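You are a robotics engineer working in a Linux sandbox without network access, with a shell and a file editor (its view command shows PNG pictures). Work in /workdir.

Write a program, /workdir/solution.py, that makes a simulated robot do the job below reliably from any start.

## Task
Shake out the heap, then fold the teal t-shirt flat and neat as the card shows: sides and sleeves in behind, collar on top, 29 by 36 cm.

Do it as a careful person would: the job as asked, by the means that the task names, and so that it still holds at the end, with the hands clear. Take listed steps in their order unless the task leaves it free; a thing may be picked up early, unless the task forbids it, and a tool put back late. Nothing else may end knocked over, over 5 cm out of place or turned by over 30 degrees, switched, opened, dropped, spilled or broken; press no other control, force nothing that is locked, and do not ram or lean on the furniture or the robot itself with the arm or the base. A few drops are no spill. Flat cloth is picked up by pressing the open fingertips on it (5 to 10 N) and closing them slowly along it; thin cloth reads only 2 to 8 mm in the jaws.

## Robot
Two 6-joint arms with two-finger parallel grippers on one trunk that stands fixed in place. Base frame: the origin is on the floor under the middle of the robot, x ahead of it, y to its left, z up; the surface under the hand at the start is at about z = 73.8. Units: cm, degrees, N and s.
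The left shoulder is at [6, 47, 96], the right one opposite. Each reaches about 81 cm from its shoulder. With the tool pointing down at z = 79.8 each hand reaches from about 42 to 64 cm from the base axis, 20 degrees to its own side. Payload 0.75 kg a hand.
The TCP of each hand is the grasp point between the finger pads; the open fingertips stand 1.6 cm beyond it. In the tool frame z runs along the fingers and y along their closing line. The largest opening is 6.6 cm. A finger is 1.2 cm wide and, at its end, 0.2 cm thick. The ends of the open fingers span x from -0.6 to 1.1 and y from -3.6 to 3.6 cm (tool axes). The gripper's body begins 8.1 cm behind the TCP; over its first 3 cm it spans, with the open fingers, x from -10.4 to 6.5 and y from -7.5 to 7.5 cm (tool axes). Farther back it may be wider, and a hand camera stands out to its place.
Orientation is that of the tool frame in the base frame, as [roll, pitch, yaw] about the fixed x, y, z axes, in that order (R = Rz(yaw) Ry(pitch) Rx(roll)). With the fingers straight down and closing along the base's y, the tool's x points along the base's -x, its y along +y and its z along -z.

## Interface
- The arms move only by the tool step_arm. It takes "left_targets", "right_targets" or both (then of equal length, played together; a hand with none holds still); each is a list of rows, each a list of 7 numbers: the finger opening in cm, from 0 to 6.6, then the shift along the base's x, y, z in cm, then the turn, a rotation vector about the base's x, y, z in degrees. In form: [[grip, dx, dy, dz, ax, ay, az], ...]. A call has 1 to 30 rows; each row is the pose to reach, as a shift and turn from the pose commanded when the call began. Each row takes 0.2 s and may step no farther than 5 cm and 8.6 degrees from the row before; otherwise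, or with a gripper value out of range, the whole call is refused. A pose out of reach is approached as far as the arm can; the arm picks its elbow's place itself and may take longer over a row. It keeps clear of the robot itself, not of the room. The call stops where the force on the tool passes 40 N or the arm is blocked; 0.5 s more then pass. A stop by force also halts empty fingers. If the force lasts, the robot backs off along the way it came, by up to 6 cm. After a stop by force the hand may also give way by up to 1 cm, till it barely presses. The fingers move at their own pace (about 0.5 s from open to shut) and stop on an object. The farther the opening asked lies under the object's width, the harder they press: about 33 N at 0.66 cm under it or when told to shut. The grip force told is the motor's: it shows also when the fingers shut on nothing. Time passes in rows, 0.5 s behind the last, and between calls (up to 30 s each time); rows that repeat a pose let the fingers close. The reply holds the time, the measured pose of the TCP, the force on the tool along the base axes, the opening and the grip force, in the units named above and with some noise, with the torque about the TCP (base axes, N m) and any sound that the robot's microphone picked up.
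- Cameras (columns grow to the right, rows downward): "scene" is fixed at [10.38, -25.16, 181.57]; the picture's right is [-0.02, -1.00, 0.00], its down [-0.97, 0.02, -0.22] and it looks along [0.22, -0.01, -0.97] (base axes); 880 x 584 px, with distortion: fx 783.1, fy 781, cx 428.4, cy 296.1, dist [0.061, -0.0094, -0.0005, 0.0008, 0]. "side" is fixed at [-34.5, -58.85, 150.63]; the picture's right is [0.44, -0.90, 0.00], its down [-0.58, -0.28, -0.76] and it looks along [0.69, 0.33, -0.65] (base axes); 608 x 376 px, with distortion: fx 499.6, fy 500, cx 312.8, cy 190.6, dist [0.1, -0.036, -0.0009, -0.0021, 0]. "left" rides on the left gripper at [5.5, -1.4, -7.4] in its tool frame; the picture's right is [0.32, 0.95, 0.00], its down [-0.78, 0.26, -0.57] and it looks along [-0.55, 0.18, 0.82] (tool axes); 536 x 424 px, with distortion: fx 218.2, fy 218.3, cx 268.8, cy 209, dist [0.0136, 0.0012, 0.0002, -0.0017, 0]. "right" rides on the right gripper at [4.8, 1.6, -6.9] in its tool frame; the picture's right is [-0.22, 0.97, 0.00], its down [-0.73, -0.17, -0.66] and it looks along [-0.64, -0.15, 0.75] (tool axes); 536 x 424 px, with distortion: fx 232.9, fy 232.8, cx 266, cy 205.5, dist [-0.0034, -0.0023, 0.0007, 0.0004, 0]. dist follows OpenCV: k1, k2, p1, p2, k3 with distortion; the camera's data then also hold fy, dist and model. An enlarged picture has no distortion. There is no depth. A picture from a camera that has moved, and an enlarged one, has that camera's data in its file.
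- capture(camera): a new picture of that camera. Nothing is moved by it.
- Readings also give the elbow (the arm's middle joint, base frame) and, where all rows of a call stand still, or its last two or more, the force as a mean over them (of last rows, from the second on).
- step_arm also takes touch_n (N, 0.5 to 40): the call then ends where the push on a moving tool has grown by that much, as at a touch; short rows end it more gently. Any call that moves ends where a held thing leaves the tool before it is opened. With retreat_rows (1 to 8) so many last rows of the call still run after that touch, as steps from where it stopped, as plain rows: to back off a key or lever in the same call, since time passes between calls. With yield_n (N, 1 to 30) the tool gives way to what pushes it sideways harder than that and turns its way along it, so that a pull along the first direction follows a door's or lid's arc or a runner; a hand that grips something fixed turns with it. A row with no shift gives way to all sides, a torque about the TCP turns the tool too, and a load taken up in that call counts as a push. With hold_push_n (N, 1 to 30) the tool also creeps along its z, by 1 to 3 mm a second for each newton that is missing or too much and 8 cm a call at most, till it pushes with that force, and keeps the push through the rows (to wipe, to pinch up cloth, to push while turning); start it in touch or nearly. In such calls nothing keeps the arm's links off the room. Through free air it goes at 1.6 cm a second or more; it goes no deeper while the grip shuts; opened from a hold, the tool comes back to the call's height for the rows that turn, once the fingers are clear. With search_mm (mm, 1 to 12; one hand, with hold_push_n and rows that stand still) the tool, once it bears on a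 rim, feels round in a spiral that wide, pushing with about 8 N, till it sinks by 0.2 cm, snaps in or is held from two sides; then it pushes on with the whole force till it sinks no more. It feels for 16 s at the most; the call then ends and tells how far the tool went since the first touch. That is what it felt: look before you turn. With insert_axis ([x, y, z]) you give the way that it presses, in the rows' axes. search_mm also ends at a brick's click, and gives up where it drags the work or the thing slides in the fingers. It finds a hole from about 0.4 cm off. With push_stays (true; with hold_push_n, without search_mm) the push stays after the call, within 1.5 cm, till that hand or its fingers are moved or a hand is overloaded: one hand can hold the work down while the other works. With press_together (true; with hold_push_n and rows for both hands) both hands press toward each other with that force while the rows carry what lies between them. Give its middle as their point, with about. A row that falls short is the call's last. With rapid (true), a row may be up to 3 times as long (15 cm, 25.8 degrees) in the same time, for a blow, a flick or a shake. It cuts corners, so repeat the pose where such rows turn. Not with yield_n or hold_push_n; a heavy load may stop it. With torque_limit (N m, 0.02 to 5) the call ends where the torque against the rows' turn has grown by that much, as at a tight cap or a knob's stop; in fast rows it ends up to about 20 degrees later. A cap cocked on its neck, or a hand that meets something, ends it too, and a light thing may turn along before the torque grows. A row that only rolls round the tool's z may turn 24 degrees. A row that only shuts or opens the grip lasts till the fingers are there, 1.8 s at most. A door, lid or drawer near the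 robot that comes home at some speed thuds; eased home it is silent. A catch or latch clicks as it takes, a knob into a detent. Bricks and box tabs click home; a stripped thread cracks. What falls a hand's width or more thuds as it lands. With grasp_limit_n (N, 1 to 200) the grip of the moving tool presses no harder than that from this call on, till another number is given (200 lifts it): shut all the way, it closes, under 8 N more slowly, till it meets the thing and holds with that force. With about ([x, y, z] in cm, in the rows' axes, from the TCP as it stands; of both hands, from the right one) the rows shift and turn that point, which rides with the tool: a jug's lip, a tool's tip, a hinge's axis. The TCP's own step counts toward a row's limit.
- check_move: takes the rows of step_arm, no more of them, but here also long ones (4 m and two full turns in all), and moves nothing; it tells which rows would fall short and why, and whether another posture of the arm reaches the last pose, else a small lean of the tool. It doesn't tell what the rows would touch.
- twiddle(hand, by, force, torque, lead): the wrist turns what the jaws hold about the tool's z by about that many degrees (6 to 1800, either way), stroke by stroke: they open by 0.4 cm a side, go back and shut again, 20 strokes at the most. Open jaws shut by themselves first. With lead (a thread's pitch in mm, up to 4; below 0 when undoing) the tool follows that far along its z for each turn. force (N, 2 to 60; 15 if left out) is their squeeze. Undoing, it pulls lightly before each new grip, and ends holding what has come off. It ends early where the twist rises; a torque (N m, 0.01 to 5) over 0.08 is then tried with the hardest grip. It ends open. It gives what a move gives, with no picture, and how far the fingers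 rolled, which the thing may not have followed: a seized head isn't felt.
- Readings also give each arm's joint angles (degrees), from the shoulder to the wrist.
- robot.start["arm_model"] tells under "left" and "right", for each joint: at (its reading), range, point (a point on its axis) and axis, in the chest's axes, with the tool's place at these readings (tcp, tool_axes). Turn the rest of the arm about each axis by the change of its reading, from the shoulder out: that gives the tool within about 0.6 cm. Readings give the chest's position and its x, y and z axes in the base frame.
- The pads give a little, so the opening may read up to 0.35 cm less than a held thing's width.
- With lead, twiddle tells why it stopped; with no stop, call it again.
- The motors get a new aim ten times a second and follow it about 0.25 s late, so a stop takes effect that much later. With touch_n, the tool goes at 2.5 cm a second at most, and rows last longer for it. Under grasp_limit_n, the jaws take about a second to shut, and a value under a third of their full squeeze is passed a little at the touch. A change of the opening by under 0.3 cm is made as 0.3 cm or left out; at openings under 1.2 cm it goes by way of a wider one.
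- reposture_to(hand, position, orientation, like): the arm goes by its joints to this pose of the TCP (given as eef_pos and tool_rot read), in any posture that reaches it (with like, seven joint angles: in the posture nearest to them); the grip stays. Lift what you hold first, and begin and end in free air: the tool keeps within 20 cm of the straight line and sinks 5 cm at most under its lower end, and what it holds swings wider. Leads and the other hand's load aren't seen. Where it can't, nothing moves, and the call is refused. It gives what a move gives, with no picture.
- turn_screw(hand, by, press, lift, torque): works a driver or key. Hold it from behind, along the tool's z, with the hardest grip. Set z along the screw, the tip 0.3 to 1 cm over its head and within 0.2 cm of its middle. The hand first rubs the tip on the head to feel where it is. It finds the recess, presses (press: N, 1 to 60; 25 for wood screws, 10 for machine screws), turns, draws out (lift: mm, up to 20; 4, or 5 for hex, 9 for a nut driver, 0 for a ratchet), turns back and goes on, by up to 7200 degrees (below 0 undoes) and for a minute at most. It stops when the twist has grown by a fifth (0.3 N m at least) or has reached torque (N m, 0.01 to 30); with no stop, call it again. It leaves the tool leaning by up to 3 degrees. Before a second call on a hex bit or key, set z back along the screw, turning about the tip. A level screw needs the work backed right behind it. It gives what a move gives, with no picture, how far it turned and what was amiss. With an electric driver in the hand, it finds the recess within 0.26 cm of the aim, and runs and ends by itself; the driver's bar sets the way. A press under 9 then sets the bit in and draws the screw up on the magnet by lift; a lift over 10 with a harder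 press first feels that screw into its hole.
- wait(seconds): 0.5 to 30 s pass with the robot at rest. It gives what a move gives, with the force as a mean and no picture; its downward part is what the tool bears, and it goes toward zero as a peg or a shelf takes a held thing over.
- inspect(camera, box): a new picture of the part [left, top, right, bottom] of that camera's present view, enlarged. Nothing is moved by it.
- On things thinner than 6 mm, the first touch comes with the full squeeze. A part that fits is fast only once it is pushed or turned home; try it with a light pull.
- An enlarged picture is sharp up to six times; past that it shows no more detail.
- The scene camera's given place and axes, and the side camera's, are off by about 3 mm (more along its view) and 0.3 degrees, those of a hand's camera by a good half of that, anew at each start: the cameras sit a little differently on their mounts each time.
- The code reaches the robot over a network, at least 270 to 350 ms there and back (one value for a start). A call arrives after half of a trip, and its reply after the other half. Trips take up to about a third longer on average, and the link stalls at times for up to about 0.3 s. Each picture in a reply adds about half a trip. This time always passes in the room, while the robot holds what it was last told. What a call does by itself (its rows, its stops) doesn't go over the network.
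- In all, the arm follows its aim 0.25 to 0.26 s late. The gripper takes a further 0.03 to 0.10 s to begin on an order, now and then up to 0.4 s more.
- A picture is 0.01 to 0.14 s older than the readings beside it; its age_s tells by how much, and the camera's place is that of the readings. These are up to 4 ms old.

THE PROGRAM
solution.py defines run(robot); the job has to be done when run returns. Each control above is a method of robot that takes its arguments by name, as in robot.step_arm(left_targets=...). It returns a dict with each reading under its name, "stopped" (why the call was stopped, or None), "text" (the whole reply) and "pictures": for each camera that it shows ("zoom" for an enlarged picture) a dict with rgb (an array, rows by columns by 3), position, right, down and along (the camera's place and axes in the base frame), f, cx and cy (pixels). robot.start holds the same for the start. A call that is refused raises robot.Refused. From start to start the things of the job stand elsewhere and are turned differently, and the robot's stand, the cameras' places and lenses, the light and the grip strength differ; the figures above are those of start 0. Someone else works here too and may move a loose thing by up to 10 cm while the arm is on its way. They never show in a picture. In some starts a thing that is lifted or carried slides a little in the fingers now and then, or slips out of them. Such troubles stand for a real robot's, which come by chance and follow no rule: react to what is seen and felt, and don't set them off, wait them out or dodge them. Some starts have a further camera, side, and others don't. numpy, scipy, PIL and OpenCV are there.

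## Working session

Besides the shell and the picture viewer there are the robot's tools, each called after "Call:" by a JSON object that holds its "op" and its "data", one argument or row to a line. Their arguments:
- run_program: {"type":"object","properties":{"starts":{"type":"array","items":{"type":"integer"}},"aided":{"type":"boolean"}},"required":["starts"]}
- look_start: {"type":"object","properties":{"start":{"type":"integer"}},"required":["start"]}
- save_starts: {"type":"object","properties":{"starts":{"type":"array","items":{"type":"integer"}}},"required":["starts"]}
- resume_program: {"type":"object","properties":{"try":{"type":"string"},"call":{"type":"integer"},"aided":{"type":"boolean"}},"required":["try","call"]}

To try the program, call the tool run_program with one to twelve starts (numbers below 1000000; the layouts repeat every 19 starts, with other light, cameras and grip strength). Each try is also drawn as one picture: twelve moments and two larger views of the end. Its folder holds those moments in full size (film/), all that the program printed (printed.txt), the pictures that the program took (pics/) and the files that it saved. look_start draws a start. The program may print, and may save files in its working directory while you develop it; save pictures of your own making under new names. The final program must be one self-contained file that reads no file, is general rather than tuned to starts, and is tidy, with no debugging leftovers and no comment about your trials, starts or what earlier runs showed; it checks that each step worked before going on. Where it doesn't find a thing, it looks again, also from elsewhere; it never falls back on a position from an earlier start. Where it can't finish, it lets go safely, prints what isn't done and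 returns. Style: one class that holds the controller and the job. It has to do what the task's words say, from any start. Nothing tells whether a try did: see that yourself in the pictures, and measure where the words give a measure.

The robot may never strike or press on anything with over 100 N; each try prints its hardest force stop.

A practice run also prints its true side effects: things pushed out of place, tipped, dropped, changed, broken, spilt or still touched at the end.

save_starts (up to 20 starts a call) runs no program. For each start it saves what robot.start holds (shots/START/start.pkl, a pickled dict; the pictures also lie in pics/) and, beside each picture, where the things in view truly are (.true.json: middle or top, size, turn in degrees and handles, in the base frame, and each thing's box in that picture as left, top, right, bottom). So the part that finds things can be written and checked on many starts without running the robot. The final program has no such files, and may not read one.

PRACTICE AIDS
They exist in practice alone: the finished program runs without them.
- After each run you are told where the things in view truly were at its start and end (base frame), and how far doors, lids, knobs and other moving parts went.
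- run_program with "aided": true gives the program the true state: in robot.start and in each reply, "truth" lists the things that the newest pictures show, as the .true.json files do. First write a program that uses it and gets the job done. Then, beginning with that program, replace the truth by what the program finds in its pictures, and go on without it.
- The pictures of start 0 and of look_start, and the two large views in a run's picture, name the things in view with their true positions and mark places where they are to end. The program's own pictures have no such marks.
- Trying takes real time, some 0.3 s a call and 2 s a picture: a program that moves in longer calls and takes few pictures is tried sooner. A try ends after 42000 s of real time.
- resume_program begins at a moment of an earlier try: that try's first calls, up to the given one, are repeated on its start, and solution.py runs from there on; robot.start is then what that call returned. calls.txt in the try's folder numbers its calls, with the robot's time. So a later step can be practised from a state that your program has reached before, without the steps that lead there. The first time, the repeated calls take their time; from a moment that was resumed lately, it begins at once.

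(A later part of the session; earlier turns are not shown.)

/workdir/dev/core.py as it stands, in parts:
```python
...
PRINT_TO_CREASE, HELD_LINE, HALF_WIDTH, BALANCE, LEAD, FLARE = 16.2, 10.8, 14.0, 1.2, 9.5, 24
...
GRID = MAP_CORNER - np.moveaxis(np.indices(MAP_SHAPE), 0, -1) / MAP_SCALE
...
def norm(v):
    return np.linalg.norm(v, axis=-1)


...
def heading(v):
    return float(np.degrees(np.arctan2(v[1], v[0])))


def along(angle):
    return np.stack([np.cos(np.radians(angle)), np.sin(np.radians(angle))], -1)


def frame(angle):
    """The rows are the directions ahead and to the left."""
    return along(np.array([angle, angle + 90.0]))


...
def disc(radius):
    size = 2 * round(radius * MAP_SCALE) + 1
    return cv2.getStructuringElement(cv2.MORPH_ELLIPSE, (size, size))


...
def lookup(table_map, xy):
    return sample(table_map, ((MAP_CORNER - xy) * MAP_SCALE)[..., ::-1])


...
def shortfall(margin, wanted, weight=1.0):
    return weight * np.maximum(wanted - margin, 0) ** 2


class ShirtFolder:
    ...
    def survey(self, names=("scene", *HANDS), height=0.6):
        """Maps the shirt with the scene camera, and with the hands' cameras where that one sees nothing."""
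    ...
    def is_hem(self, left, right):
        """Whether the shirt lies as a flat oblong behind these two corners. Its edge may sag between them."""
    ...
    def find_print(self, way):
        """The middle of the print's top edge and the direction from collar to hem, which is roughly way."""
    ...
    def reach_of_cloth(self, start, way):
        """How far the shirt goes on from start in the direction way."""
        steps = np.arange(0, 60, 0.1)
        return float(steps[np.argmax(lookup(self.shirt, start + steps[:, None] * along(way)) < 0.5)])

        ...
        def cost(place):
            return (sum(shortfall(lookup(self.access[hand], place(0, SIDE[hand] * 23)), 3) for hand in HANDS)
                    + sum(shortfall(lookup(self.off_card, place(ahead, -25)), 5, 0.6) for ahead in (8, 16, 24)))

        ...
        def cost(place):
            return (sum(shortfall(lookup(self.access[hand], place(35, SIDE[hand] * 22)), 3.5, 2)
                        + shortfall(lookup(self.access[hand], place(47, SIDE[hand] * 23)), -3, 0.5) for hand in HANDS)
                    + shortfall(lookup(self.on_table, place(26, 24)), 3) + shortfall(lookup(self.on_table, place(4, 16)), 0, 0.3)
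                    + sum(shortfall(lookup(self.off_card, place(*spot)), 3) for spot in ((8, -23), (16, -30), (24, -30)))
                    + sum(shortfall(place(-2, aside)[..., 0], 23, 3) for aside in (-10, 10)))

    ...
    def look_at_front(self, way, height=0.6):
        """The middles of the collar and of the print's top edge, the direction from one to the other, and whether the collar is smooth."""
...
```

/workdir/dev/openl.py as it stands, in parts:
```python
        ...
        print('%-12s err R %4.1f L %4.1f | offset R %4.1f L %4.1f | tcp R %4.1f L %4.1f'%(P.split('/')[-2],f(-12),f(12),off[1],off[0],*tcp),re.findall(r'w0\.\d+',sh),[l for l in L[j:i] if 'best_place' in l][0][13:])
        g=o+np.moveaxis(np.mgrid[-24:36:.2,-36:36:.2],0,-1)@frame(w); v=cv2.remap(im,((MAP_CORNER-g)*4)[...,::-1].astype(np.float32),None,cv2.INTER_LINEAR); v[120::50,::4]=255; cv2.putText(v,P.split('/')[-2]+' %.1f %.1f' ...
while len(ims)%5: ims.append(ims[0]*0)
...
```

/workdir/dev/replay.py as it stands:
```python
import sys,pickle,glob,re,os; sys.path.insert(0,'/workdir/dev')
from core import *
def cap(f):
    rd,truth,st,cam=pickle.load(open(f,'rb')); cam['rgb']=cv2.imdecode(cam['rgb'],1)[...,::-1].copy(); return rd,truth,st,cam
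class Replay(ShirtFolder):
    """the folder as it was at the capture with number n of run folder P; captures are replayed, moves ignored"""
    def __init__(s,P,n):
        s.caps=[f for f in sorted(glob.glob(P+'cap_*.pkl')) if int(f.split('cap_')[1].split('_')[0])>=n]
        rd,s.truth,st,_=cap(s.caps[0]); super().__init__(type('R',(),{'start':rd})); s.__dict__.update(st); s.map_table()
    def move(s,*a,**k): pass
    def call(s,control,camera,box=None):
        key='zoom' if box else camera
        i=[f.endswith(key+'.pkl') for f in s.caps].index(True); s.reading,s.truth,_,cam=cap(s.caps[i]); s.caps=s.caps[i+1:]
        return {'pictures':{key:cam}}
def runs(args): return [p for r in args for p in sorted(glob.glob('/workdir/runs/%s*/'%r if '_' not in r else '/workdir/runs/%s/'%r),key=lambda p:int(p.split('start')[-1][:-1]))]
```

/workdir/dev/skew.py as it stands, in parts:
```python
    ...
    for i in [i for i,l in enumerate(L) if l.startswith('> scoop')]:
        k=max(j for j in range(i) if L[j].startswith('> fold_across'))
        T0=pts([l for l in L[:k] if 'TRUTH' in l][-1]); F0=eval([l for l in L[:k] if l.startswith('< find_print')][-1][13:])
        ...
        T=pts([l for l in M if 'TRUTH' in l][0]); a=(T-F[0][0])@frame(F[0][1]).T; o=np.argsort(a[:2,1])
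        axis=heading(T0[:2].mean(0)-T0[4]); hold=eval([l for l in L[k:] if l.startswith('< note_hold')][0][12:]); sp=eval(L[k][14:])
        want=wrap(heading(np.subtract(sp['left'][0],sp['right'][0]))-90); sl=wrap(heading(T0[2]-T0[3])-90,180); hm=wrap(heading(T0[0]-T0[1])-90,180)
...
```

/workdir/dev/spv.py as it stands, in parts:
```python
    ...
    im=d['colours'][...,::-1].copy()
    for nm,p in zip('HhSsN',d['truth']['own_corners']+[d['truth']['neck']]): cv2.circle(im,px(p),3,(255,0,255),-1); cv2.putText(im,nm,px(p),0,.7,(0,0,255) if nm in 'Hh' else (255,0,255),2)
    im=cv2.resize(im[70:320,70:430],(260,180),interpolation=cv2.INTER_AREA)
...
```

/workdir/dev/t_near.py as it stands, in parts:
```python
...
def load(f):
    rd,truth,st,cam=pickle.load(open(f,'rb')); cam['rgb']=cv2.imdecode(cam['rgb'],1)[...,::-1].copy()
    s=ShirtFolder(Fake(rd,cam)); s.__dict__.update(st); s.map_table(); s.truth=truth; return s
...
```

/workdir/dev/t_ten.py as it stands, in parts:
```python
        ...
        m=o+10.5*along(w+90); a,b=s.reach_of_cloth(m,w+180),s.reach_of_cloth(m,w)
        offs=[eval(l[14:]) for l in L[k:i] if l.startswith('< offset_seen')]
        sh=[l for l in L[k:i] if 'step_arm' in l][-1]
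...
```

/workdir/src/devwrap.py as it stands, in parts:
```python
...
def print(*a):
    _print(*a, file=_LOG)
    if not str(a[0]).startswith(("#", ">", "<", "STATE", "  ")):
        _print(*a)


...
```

View /workdir/view/a.png

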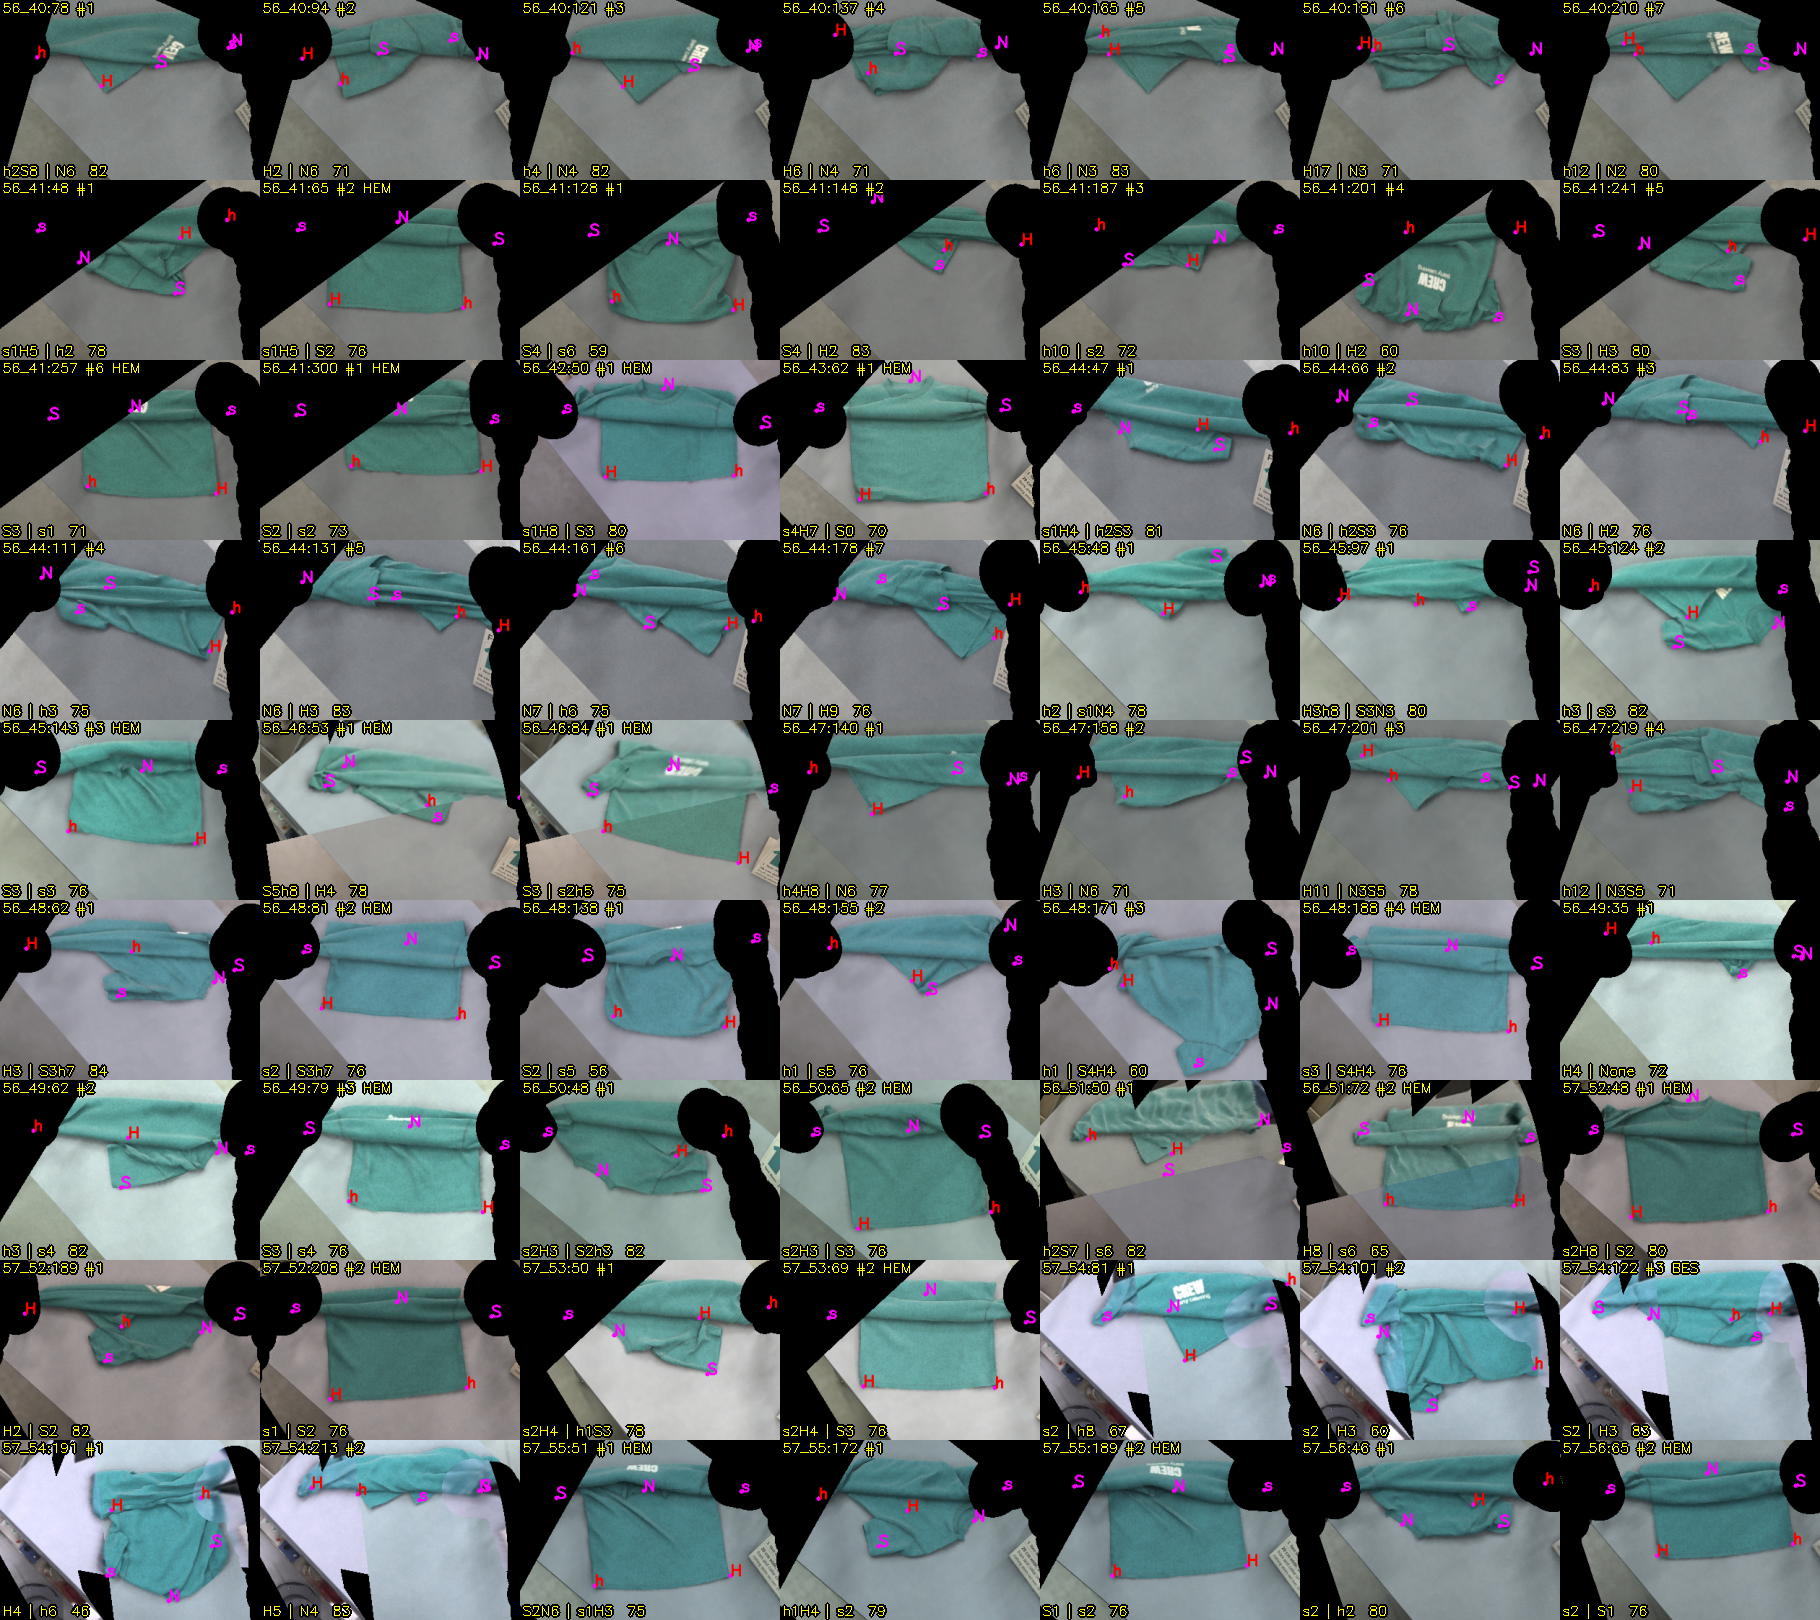

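```bash
cd /workdir/dev; cat > t_scoop.py <<'E'
from replay import *
ims=[]
for P in runs(sys.argv[1:]):
    L=open(P+'log.txt').read().split('\n'); 
    for i,l in enumerate(L):
        if l[:1]=='#':
            n=int(l.split()[0][1:])
            if l.split()[1]=='scene': ns=n
        if l.startswith('> fold_across'): spots=eval(l[14:]); nopen=ns; offs=[eval(x[14:]) for x in L[i:i+12] if x.startswith('< offset_seen')][:2]; nh=[eval(x[12:]) for x in L[i:i+60] if x.startswith('< note_hold')][:1]
        if l.startswith('> scoop'):
            try:
                s=Replay(P,n+1); _,o,way,_=s.look_at_front(float(l.split()[2]))
            except Exception as e: continue
            m=o+HELD_LINE*along(way+90); ts,tc=(s.reach_of_cloth(m,way+t) for t in(180,0)); tr=s.reach_of_cloth(o-HELD_LINE*along(way+90),way)
            H=(np.array(s.truth['own_corners'])[:2,:2]-o)@frame(way).T; H=H[H[:,1].argsort()]; hem=-np.interp(HELD_LINE,H[:,1],H[:,0])
            rest=L[i:i+200]; g=[x for x in rest if 'GRIP' in x][:1]; x=[x for x in rest if 'X hang' in x][:1]
            dp=norm(eval(g[0][g[0].index('['):g[0].index(']]')+2])[1][:2])-3.1 if g else -9
            s2=Replay(P,nopen); s2.survey(); w0=spots['left'][1]+90; o2,w2=s2.find_print(w0)
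            N=(np.array(s2.truth['neck'])[:2]-o2)@frame(w0).T
            print(P.split('/')[-2].replace('_start','_'),'held %.1f N %.1f | ts %.1f tc %.1f tr %.1f hem %.1f behind %.1f K %.1f deeper %.1f'%((nh[0][0]-o2)@along(w0),N[0],ts,tc,tr,hem,ts-hem,hem+2*tc,dp),x[0].split('|')[1] if x else '')
            g=o2+np.moveaxis(np.mgrid[-22:30:.25,-32:32:.25],0,-1)@frame(w0); im=np.dstack([lookup(s2.colours[...,c],g) for c in(2,1,0)]).astype(np.uint8).copy()
            cv2.putText(im,P.split('/')[-2].replace('_start','_')+' %.1f %.1f'%(tc,tr),(2,12),0,.45,(0,255,255),1); ims.append(im)
while len(ims)%7: ims.append(ims[0]*0)
cv2.imwrite('/workdir/view/a.png',np.vstack([np.hstack(ims[i:i+7]) for i in range(0,len(ims),7)]))
E
python3 t_scoop.py 056 057 061
```

```text
056_41 held 16.2 N -15.2 | ts 18.9 tc 14.0 tr 15.4 hem 18.4 behind 0.5 K 46.4 deeper 0.0  hems 2.1 -2.9 -35.9 , -0.9 -3.8 -7.0 
056_42 held 16.1 N -17.8 | ts 18.6 tc 15.9 tr 16.4 hem 15.5 behind 3.1 K 47.3 deeper 1.4  hems -6.6 7.4 -34.8 , -2.4 3.3 -13.7 
056_43 held 15.8 N -13.0 | ts 18.5 tc 14.8 tr 13.9 hem 16.5 behind 2.0 K 46.1 deeper 0.0  hems -3.5 0.7 -30.3 , -2.6 4.0 -16.2 
056_45 held 16.2 N -11.5 | ts 17.6 tc 15.3 tr 15.4 hem 17.2 behind 0.4 K 47.8 deeper 0.0  hems 1.9 -4.7 -34.5 , -3.2 -4.4 -6.9 
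056_46 held 15.8 N -16.3 | ts 18.4 tc 14.6 tr 14.9 hem 15.7 behind 2.7 K 44.9 deeper -0.0  hems 1.5 -7.7 -25.7 , -2.6 -0.1 -16.2 
056_48 held 16.3 N -9.9 | ts 19.2 tc 17.1 tr 17.4 hem 12.3 behind 6.9 K 46.5 deeper -9.0 
056_49 held 15.7 N -15.9 | ts 20.4 tc 14.5 tr 15.8 hem 19.0 behind 1.4 K 48.0 deeper 2.1  hems -4.0 5.9 -29.6 , 0.8 3.5 -15.6 
056_50 held 15.5 N -19.5 | ts 17.6 tc 15.2 tr 16.4 hem 16.7 behind 0.9 K 47.1 deeper -0.0  hems -1.4 -1.1 -41.2 , -2.5 -3.3 -2.3 
056_51 held 15.6 N -15.6 | ts 19.7 tc 13.5 tr 13.4 hem 18.0 behind 1.7 K 45.0 deeper 0.0  hems 2.8 -4.7 -30.8 , -1.8 0.2 -13.5 
057_52 held 16.3 N -16.3 | ts 17.7 tc 17.1 tr 17.4 hem 12.3 behind 5.4 K 46.5 deeper 2.0  hems -5.5 6.4 -36.7 , -2.6 1.2 -10.9 
057_53 held 15.0 N -18.4 | ts 18.5 tc 15.5 tr 15.0 hem 16.8 behind 1.7 K 47.8 deeper 1.1  hems 1.2 -6.2 -32.0 , -2.3 -3.8 -13.9 
057_55 held 15.8 N -14.0 | ts 20.4 tc 14.3 tr 14.6 hem 18.8 behind 1.6 K 47.4 deeper 1.5  hems 4.8 -4.0 -34.9 , -1.7 -3.9 -9.4 
057_55 held 15.5 N -14.7 | ts 18.8 tc 14.5 tr 15.0 hem 17.1 behind 1.7 K 46.1 deeper -0.0  hems -5.0 4.6 -31.8 , -1.1 1.9 -13.4 
057_56 held 15.4 N -17.1 | ts 18.5 tc 15.1 tr 14.6 hem 16.4 behind 2.1 K 46.6 deeper 0.3  hems 2.7 -5.3 -31.8 , -2.1 -2.3 -13.3 
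057_57 held 16.4 N -14.3 | ts 20.6 tc 14.0 tr 14.4 hem 18.0 behind 2.6 K 46.0 deeper 1.5  hems 2.6 -7.4 -28.3 , -0.8 -3.9 -10.8 
057_58 held 16.1 N -14.2 | ts 18.1 tc 15.9 tr 13.0 hem 15.8 behind 2.3 K 47.6 deeper 1.0  hems -4.2 -8.4 -26.0 , -3.2 0.8 -17.6 
057_60 held 15.7 N -15.6 | ts 17.7 tc 16.0 tr 15.5 hem 16.3 behind 1.4 K 48.3 deeper 0.2  hems 0.2 -6.2 -32.0 , -2.4 -2.6 -13.2 
057_61 held 15.2 N -17.5 | ts 18.5 tc 15.6 tr 15.4 hem 17.0 behind 1.5 K 48.2 deeper 1.5  hems -4.5 3.7 -31.1 , -3.8 3.5 -13.7 
057_62 held 16.3 N -12.3 | ts 20.9 tc 14.4 tr 14.0 hem 16.6 behind 4.3 K 45.4 deeper 2.1  hems -8.4 5.7 -26.5 , -2.1 4.0 -16.8 
057_63 held 16.4 N -13.2 | ts 22.0 tc 12.1 tr 15.1 hem 12.2 behind 9.8 K 36.4 deeper 0.0  hems 4.0 -5.3 -29.7 , -2.5 -2.2 -16.0 
061_64 held 16.4 N -13.9 | ts 21.4 tc 13.1 tr 15.2 hem 19.8 behind 1.6 K 46.0 deeper 1.3  hems 3.1 -0.6 -38.7 , -2.8 -4.0 -4.5 
061_65 held 16.9 N -14.6 | ts 18.8 tc 15.4 tr 14.4 hem 16.7 behind 2.1 K 47.5 deeper 0.8  hems 0.2 -6.9 -31.6 , -1.9 -4.0 -10.5 
061_68 held 16.3 N -16.2 | ts 19.1 tc 15.3 tr 14.2 hem 17.2 behind 1.9 K 47.8 deeper 1.1  hems -0.4 -7.3 -29.6 , -2.0 -1.5 -15.2 
061_69 held 16.7 N -13.7 | ts 18.4 tc 17.4 tr 17.8 hem 12.3 behind 6.1 K 47.1 deeper 2.8  hems 4.9 27.7 -49.8 , -3.0 26.8 -34.5 
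061_71 held 16.4 N -16.4 | ts 18.7 tc 14.6 tr 14.9 hem 17.6 behind 1.1 K 46.8 deeper -0.0  hems 0.1 -7.6 -33.8 , -0.5 -3.8 -9.2 
061_72 held 15.6 N -18.0 | ts 18.2 tc 15.3 tr 16.6 hem 16.3 behind 1.9 K 46.9 deeper 0.0  hems -3.2 6.6 -37.7 , -1.1 1.1 -9.5 
061_74 held 16.1 N -14.5 | ts 17.3 tc 16.1 tr 15.1 hem 15.1 behind 2.2 K 47.3 deeper 0.0  hems 1.2 -7.5 -28.9 , 0.9 -0.2 -13.4 
061_75 held 15.9 N -17.5 | ts 18.4 tc 14.9 tr 12.4 hem 17.0 behind 1.4 K 46.8 deeper -0.0  hems 1.4 -8.0 -29.4 , -3.7 -3.8 -14.3 
```

View /workdir/view/a.png

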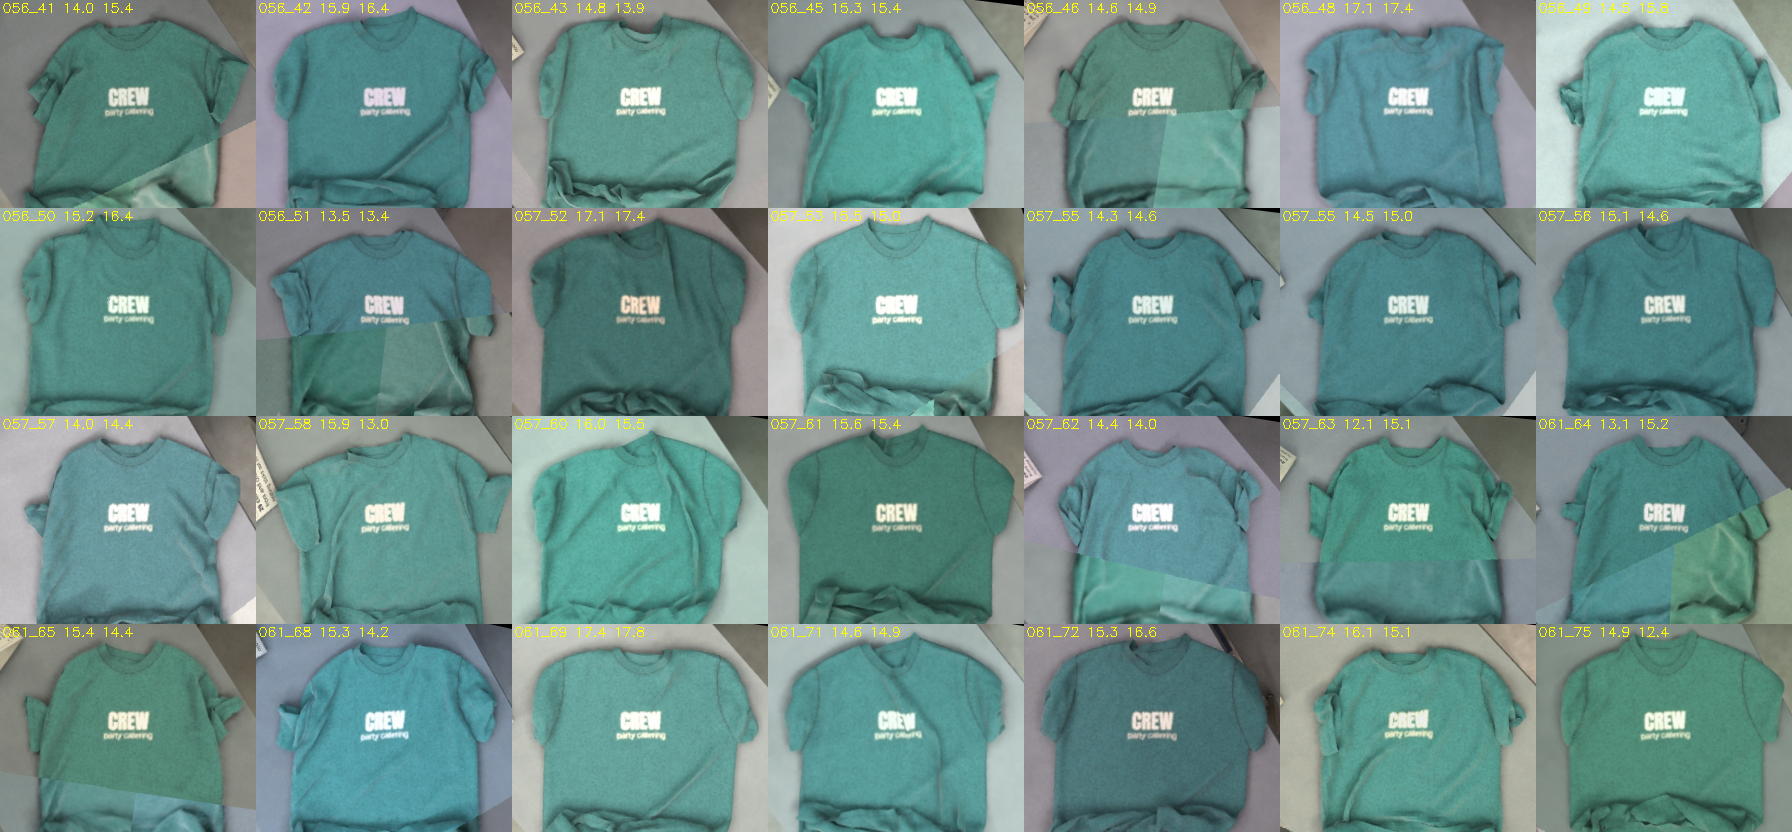

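```bash
cd /workdir; cat dev/cv.py; awk '/^> scoop/{f=1} f' runs/061_start72/log.txt | grep -v -e STATE | cut -c1-190 | head -60; ls runs/061_start72/
```

```text
"""cv.py COLS WIDTH RUN:CALL...: captured pictures side by side"""
import sys,glob,pickle,cv2,numpy as np
ims=[]; C,w=int(sys.argv[1]),int(sys.argv[2])
for a in sys.argv[3:]:
    r,ns=a.split(':')
    for n in ns.split(','):
        f=glob.glob('/workdir/runs/%s/cap_%03d_*.pkl'%(r.replace('_','_start'),int(n)))[0]
        im=cv2.imdecode(pickle.load(open(f,'rb'))[3]['rgb'],1); im=cv2.resize(im,(w,int(w*.72)),interpolation=cv2.INTER_AREA)
        for c,t in(((0,0,0),3),((0,255,255),1)): cv2.putText(im,r+':'+n,(3,14),0,.5,c,t)
        ims.append(im)
while len(ims)%C: ims.append(ims[0]*0)
cv2.imwrite('/workdir/view/a.png',np.vstack([np.hstack(ims[i:i+C]) for i in range(0,len(ims),C)]))
> scoop 18.0
#134 scene 1/4503
#135 left 1/4503
#136 right 1/4504
   TRUTH [[47.2, -36.2, 75.1], [30.6, 4.6, 75.1], [40.6, 19.8, 66.0], [55.2, -35.8, 76.2]] neck [32.8, -11.4, 75.1] open 0.51 top 78.2
< find_print [[51.61, -6.69], 19.0]
> find_collar [51.61, -6.69] 19.0
< find_collar [[36.59, -11.13], np.True_]
#137 step_arm 3/4508 t=321.0 | l [60.4 8.2 80.3] e[-0.4 0.0 -0.2] F[1.0 -0.3 0.9] w4.47 g0 | r [33.6 -1.3 81.0] e[0.2 -0.5 -0.0] F[1.1 0.9 0.3] w6.60 g0
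#138 left 1/4508
< offset_seen [-0.6, -0.2]
#139 right 1/4509
< offset_seen [-1.2, 1.0]
#140 step_arm 5/4514 t=323.6 | l [60.1 8.4 77.4] e[-0.1 0.5 -0.1] F[-0.5 0.5 2.3] w4.47 g0 | r [32.2 -0.4 77.9] e[-0.1 -0.6 -0.2] F[-1.3 0.0 1.1] w6.60 g0
#141 step_arm 27/4541 t=326.1 | l [60.5 8.0 77.3] e[0.3 -0.0 -0.1] F[-4.2 3.2 6.6] w4.47 g0 | r [32.5 0.1 77.0] e[0.3 -0.1 -0.8] F[-2.8 -3.4 5.2] w6.58 g0
  LEFT
#142 left 4/4544
#143 right 5/4549
#144 step_arm 57/4606 t=330.6 | l [59.8 6.9 77.3] e[0.1 -0.2 0.2] F[4.7 -2.2 5.7] w0.38 g21 | r [35.0 1.2 77.2] e[-0.6 0.2 0.6] F[-2.0 -2.6 3.7] w0.78 g7
#145 step_arm 26/4633 t=332.0 | l [58.9 7.3 80.2] e[-0.9 0.4 -2.2] F[4.7 -3.5 -1.8] w0.35 g22 | r [35.0 0.5 80.2] e[0.0 -0.7 -1.9] F[0.0 0.2 -1.6] w0.65 g4
#146 step_arm 24/4656 t=333.6 | r [35.0 0.6 80.4] e[0.0 -0.7 -1.8] F[0.9 1.3 -1.1] w0.53 g13
#147 step_arm 23/4680 t=335.1 | r [35.0 0.6 80.4] e[0.1 -0.6 -1.8] F[0.6 2.1 -1.9] w0.50 g21
#148 left 7/4687
#149 right 10/4697
  GRIP 1.2 [[-0.9, -0.8, -0.4], [3.0, 0.9, -0.7]] [0.35, 0.5]
> fold_sides
< note_hold [[47.36, 4.08], -77.0, 25.43]
#150 step_arm 46/4743 t=339.1 | l [61.0 6.2 107.3] e[-0.5 -1.2 -2.7] F[3.9 -4.9 0.5] w0.35 g21 | r [34.6 0.9 108.1] e[1.3 0.1 -1.9] F[2.2 0.1 -2.4] w0.47 g21
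< best_place [[35.0, -11.0], -2.0]
> lay_sides [27.6 24.1]
#151 step_arm 41/4784 t=341.6 | l [26.4 2.8 129.0] e[-0.2 -1.0 -1.0] F[1.6 -5.4 3.0] w0.35 g21 | r [26.1 -24.5 130.0] e[0.6 0.6 0.0] F[0.9 3.3 3.1] w0.45 g20
#152 left 7/4791
  X hang 28.9 L -0.7 27.3 -1.0 | hems -3.2 6.6 -37.7 , -1.1 1.1 -9.5 | sleeve 4.3 3.9 -44.6
#153 right 9/4800
#154 step_arm 70/4870 t=347.4 | l [57.1 1.9 105.2] e[-0.8 -0.8 -0.4] F[-0.5 -1.0 -0.8] w0.35 g21 | r [60.4 -25.5 102.3] e[0.0 0.8 0.1] F[-2.8 0.4 -1.1] w0.45 g21
#155 step_arm 63/4933 t=351.3 | l [29.4 2.9 77.6] e[-0.3 -0.2 -0.4] F[4.3 -8.5 1.1] w0.38 g21 | r [35.6 -24.2 78.1] e[-0.1 0.8 0.1] F[2.0 6.4 0.3] w0.47 g21
  SNAP
#156 scene 9/4942 !! 2.03 times; it has an f, cx and cy of its own
#157 side 14/4956 !! 3.13 times; it has an f, cx and cy of its own
> excess_ahead
#158 scene 10/4966
   TRUTH [[39.7, -17.5, 75.7], [39.9, -23.2, 75.1], [44.5, -12.2, 75.8], [38.4, -18.4, 75.4]] neck [43.2, -28.0, 75.4] open 0.29 top 80.7
< find_print [[42.49, -9.67], 98.07]
< excess_ahead [-0.52, 0.18]
#159 step_arm 60/5026 t=357.5 | l [47.8 44.0 119.1] e[-0.2 0.0 0.0] F[-3.4 -1.1 -3.0] w6.60 g0 | r [48.5 -50.6 118.2] e[0.5 1.4 -0.8] F[-5.1 2.8 -5.9] w6.60 g0 !! right hand out of reach, ap
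< fold_sides 88.0
> flatten
#160 scene 1/5027
#161 left 1/5028
#162 right 1/5029
   TRUTH [[39.9, -17.8, 75.8], [40.4, -23.6, 75.1], [44.6, -12.4, 75.8], [38.6, -18.7, 75.5]] neck [44.1, -28.4, 75.1] open 0.3 top 80.6
> relief
#163 scene 1/5031
#164 scene 1/5032 !! 2.51 times; it has an f, cx and cy of its own
#165 step_arm 2/5034 t=362.7 | l [27.7 11.9 119.1] e[-0.6 -0.0 0.1] F[-1.2 3.1 -3.2] w6.60 g0
#166 left 1/5034
#167 left 1/5035 !! 2.13 times; it has an f, cx and cy of its own
< relief ['.', '.']
> pat . .
#168 step_arm 82/5119 t=372.3 | l [47.1 6.0 78.2] e[-0.5 0.1 -0.1] F[-0.5 0.5 2.6] w3.55 g0
calls.txt
cap_002_scene.pkl
cap_003_left.pkl
cap_005_scene.pkl
cap_006_scene.pkl
cap_007_left.pkl
cap_008_right.pkl
cap_010_right.pkl
cap_017_left.pkl
cap_019_scene.pkl
cap_021_left.pkl
cap_031_right.pkl
cap_033_scene.pkl
cap_035_right.pkl
cap_053_scene.pkl
cap_056_right.pkl
cap_073_scene.pkl
cap_076_left.pkl
cap_077_right.pkl
cap_091_scene.pkl
cap_096_scene.pkl
cap_097_left.pkl
cap_098_right.pkl
cap_100_right.pkl
cap_101_left.pkl
cap_116_scene.pkl
cap_119_scene.pkl
cap_120_left.pkl
cap_121_right.pkl
cap_123_left.pkl
cap_124_right.pkl
cap_134_scene.pkl
cap_135_left.pkl
cap_136_right.pkl
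cap_138_left.pkl
cap_139_right.pkl
cap_142_left.pkl
cap_143_right.pkl
cap_148_left.pkl
cap_149_right.pkl
cap_152_left.pkl
cap_153_right.pkl
cap_156_zoom.pkl
cap_157_zoom.pkl
cap_158_scene.pkl
cap_160_scene.pkl
cap_161_left.pkl
cap_162_right.pkl
cap_163_scene.pkl
cap_164_zoom.pkl
cap_166_left.pkl
cap_167_zoom.pkl
cap_173_scene.pkl
cap_174_left.pkl
cap_175_right.pkl
cap_176_scene.pkl
cap_177_zoom.pkl
cap_179_left.pkl
cap_180_zoom.pkl
cap_182_scene.pkl
cap_183_left.pkl
cap_184_right.pkl
dbg_008.jpg
dbg_019.jpg
dbg_033.jpg
dbg_053.jpg
dbg_073.jpg
dbg_091.jpg
dbg_098.jpg
dbg_116.jpg
dbg_121.jpg
dbg_136.jpg
dbg_158.jpg
dbg_162.jpg
dbg_175.jpg
dbg_184.jpg
film
film.png
log.txt
pics
printed.txt
solution.py
```

```bash
cd /workdir/dev; cat > t_crease.py <<'E'
from replay import *
R=[]
for P in runs(sys.argv[1:]):
    L=open(P+'log.txt').read().split('\n'); 
    for i,l in enumerate(L):
        if l[:1]=='#':
            n=int(l.split()[0][1:])
            if l.split()[1]=='scene': ns=n
        if l.startswith('> fold_across'): spots=eval(l[14:]); nopen=ns; nh=[eval(x[12:]) for x in L[i:i+60] if x.startswith('< note_hold')][:1]
        if l.startswith('> scoop'):
            try:
                s=Replay(P,n+1); _,o,way,_=s.look_at_front(float(l.split()[2]))
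            except Exception as e: continue
            s2=Replay(P,nopen); s2.survey(); w0=spots['left'][1]+90; o2,w2=s2.find_print(w0)
            c,wh,sp=nh[0]
            for sd in(1,-1):
                tc=s.reach_of_cloth(o+sd*16*along(way+90),way); held=(c+sd*sp/2*along(wh+90)-o2)@along(w0); aim=(spots['left' if sd>0 else 'right'][0]-o2)@along(w0)
                R.append([int(P.split('/')[-2][:3]),int(P.split('start')[-1][:-1]),sd,tc,held,aim,sd*(w2-w0)]+[s2.reach_of_cloth(o2+sd*a*along(w0+90),w0+180) for a in(0,14,17,20,22)])
R=np.array(R); np.save('crease.npy',R)
E
python3 t_crease.py 056 057 061; python3 - <<'E'
import numpy as np
R=np.load('/workdir/dev/crease.npy'); R=R[R[:,1]!=63]
y=R[:,3]-R[:,5]; print('sd',y.std().round(2),y.mean().round(2), R[:,7:].mean(0).round(1),R[:,7:].std(0).round(1))
nm='x x sd x held aim dw r0 r14 r17 r20 r22'.split()
for cols in ([8],[9],[10],[11],[6],[9,6],[10,6],[9,7],[9,6,7],[9,6,2],[9,6,4,5]):
    A=np.c_[np.ones(len(R)),R[:,cols]]; c=np.linalg.lstsq(A,y,rcond=None)[0]; e=y-A@c; print([nm[k] for k in cols],c.round(2),e.std().round(2),e.reshape(-1,2).mean(1).std().round(2))
print(y.reshape(-1,2).mean(1).std())
E
cd ..; python3 dev/cv.py 4 440 061_72:152,153,156,157
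```

```text
sd 1.42 -0.8 [15.7 14.7 13.1 10.5  8.6] [1.7 1.4 2.1 3.6 4. ]
['r14'] [-8.42  0.52] 1.23 1.01
['r17'] [-5.19  0.34] 1.24 0.97
['r20'] [-2.63  0.17] 1.27 0.95
['r22'] [-1.91  0.13] 1.33 1.0
['dw'] [-0.8   0.48] 1.2 1.05
['r17', 'dw'] [-3.71  0.22  0.36] 1.13 0.96
['r20', 'dw'] [-1.99  0.11  0.38] 1.14 0.96
['r17', 'r0'] [-3.16  0.41 -0.19] 1.21 0.94
['r17', 'dw', 'r0'] [-2.68  0.28  0.33 -0.11] 1.12 0.94
['r17', 'dw', 'sd'] [-3.64  0.22  0.34  0.06] 1.13 0.96
['r17', 'dw', 'held', 'aim'] [-0.89  0.28  0.24  0.67 -0.9 ] 1.08 0.89
1.0529528093318086
```

View /workdir/view/a.png

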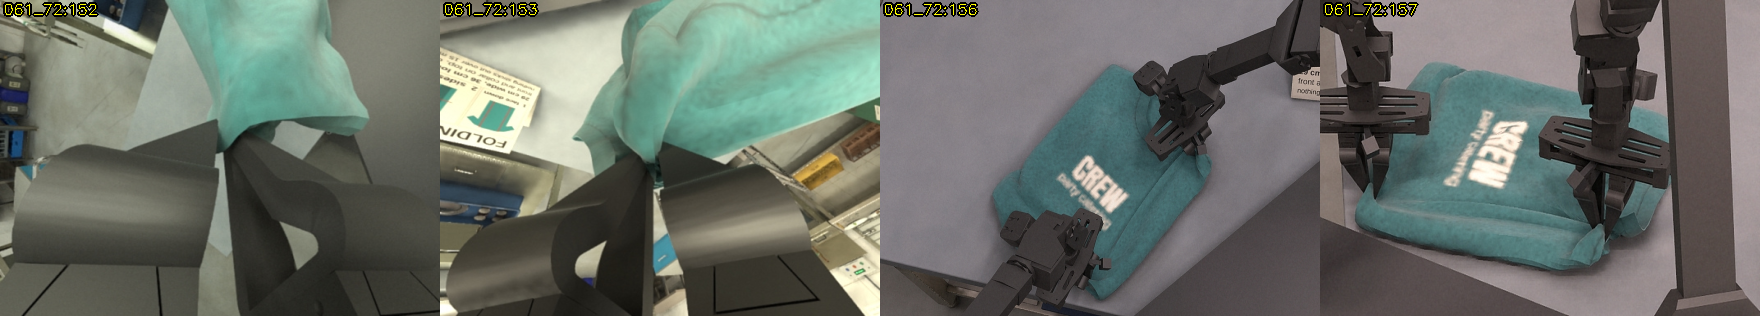

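```bash
cd /workdir; python3 - <<'E'
import glob,re,pickle,cv2,numpy as np
ims=[]
for P in sorted(glob.glob('/workdir/runs/061*/'))+sorted(glob.glob('/workdir/runs/057*/')):
    L=open(P+'log.txt').read().split('\n')
    for i,l in enumerate(L):
        if l.strip()=='LEFT':
            ns=[int(x.split()[0][1:]) for x in L[i:i+14] if re.match(r'#\d+ left',x)][:2]
            if len(ns)<2: continue
            g=[x for x in L[i:i+16] if 'GRIP' in x]
            v=np.hstack([cv2.resize(cv2.imdecode(pickle.load(open(P+'cap_%03d_left.pkl'%n,'rb'))[3]['rgb'],1)[90:290,a:b],None,fx=.85,fy=.85,interpolation=cv2.INTER_AREA) for n,(a,b) in zip(ns,((150,390),(180,360)))])
            cv2.putText(v,P.split('/')[-2]+' '+(g[0].split(']] ')[-1] if g else ''),(2,12),0,.45,(0,0,255),1); ims.append(v)
while len(ims)%5: ims.append(ims[0]*0)
cv2.imwrite('/workdir/view/a.png',np.vstack([np.hstack(ims[i:i+5]) for i in range(0,len(ims),5)]))
E
```

```text
(no output)
```

View /workdir/view/a.png

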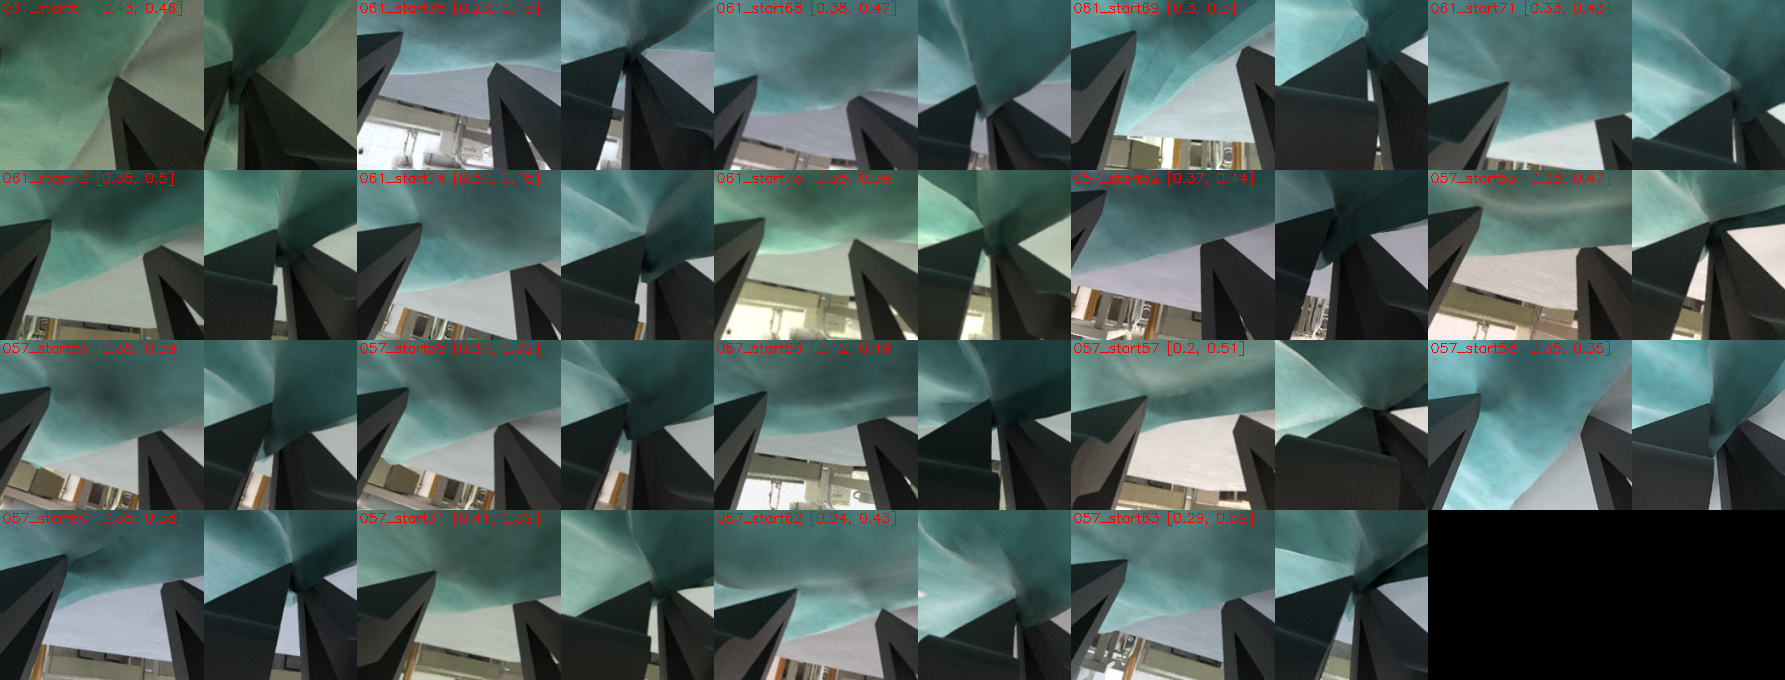

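```bash
cd /workdir/dev; cat > t_tip.py <<'E'
from replay import *
s=Replay('/workdir/runs/056_start41/',10)
D=pickle.load(open('spreads2.pkl','rb'))
def corner(s,cost,r):
    bare = s.known & ~s.shirt; rim = s.shirt & ndimage.binary_dilation(bare)
    filled = np.mean([1 - cv2.filter2D(bare.astype(np.float32), -1, disc(q) / disc(q).sum())[rim] for q in r],0)
    return GRID[rim][np.argmin(filled + cost(GRID[rim]))]
for d in D:
    s.shirt,s.known,way,ends=d['shirt'],d['known'],d['way'],{h:np.array(e) for h,e in d['ends'].items()}
    low=min(e@along(way) for e in ends.values())-9
    l,r=(s.corner(lambda p:.025*p@along(way+a)+shortfall(-p@along(way),-low,.02)) for a in(-40,40))
    T=np.array(d['truth']['own_corners']+[d['truth']['neck']])[:,:2]; H=T[:2]; e=min(max(norm(H-[l,r])),max(norm(H-[r,l])))
    width=norm(l-r); local = np.mgrid[-9:14, -30:31].reshape(2, -1).T; ahead, within = local[:, 0], width / 2 - abs(local[:, 1])
    cloth = lookup(s.shirt, (l + r) / 2 + local @ frame(heading(l - r) - 90)); bare=lookup(s.known&~s.shirt, (l + r) / 2 + local @ frame(heading(l - r) - 90))
    a,b=cloth[np.minimum(ahead, within) > 2.5].mean() if width>9 else 0,cloth[(np.minimum(ahead + 0.15 * within, within) < -2.5) & (ahead < 10)].mean()
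    if (e<6)!=(s.is_hem(l,r)) or (e>=6 and 36<width<54 and a>.95 and b<.1) or (e<6 and (b>.02 or width>49)): print('   hem?',d['name'],'e %.1f w %.1f in %.3f out %.3f'%(e,width,a,b),s.is_hem(l,r),np.round([low+9-p@along(way) for p in (l,r)]))
    if e<6: continue
    out=[]
    mid=(ends['left']+ends['right'])/2
    for rad,pull,cen in(((6,),.01,0),((10,),.01,0),((6,12),.01,0),((6,),.01,.004),((6,12),.005,0)):
        tip=corner(s,lambda p:pull*p@along(way)+shortfall(-p@along(way),-low,.02)+cen*abs((p-mid)@along(way+90)),rad); dd=norm(T-tip); k=(dd-[0,0,3,3,0]).argmin(); out.append('HhSsN'[k]+'%.0f'%dd[k])
    if len({o[0] for o in out})>1 or 'N' in ''.join(out): print(d['name'],d['held'],d['span'],out)
E
python3 t_tip.py
```

```text
   hem? 056_41:201 e 30.5 w 47.7 in 0.993 out 0.015 True [23. 26.]
056_41:201 {'left': 'h10', 'right': 'H2'} 59.89 ['s1', 's1', 's1', 'N8', 's1']
056_44:47 {'left': 's1H4', 'right': 'h2S3'} 80.91 ['N7', 'N7', 'N7', 'N7', 'N7']
   hem? 056_44:66 e 51.7 w 50.8 in 1.000 out 0.021 False [7. 8.]
   hem? 056_44:111 e 51.3 w 50.9 in 1.000 out 0.033 False [ 8. 11.]
   hem? 056_46:53 e 41.3 w 47.6 in 0.993 out 0.000 True [4. 5.]
   hem? 056_50:48 e 35.0 w 46.2 in 0.978 out 0.057 False [10. 18.]
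056_50:48 {'left': 's2H3', 'right': 'S2h3'} 81.54 ['S2', 'S0', 'S0', 'N6', 'S1']
057_54:122 {'left': 'S2', 'right': 'H3'} 83.0 ['N8', 'h14', 'h14', 'N8', 'h14']
057_54:191 {'left': 'H4', 'right': 'h6'} 46.24 ['N3', 'N3', 'N3', 'N3', 'N3']
057_56:46 {'left': 's2', 'right': 'h2'} 80.47 ['S4', 'S4', 'S4', 'N7', 'S4']
057_57:67 {'left': 'S3', 'right': 'H1'} 83.23 ['s3', 's3', 's3', 'N16', 's3']
   hem? 057_58:221 e 43.6 w 40.9 in 0.959 out 0.067 False [20. 41.]
057_62:198 {'left': 'H10', 'right': 'N3s4'} 76.18 ['h8', 'S3', 'S3', 'h8', 'h8']
061_66:95 {'left': 'S1', 'right': 'H2'} 83.0 ['N8', 'N8', 'N8', 'N8', 's4']
061_67:74 {'left': 'N4', 'right': 'H2'} 76.5 ['h6', 'S3', 'S3', 'S3', 'S3']
061_67:198 {'left': 'S2', 'right': 'H7'} 76.5 ['N8', 's1', 's1', 'N8', 's1']
061_69:50 {'left': 's2H2', 'right': 'S2h3'} 81.54 ['S2', 'S2', 'S2', 'N6', 'S2']
   hem? 061_73:90 e 0.7 w 46.0 in 0.979 out 0.000 False [21. 17.]
```

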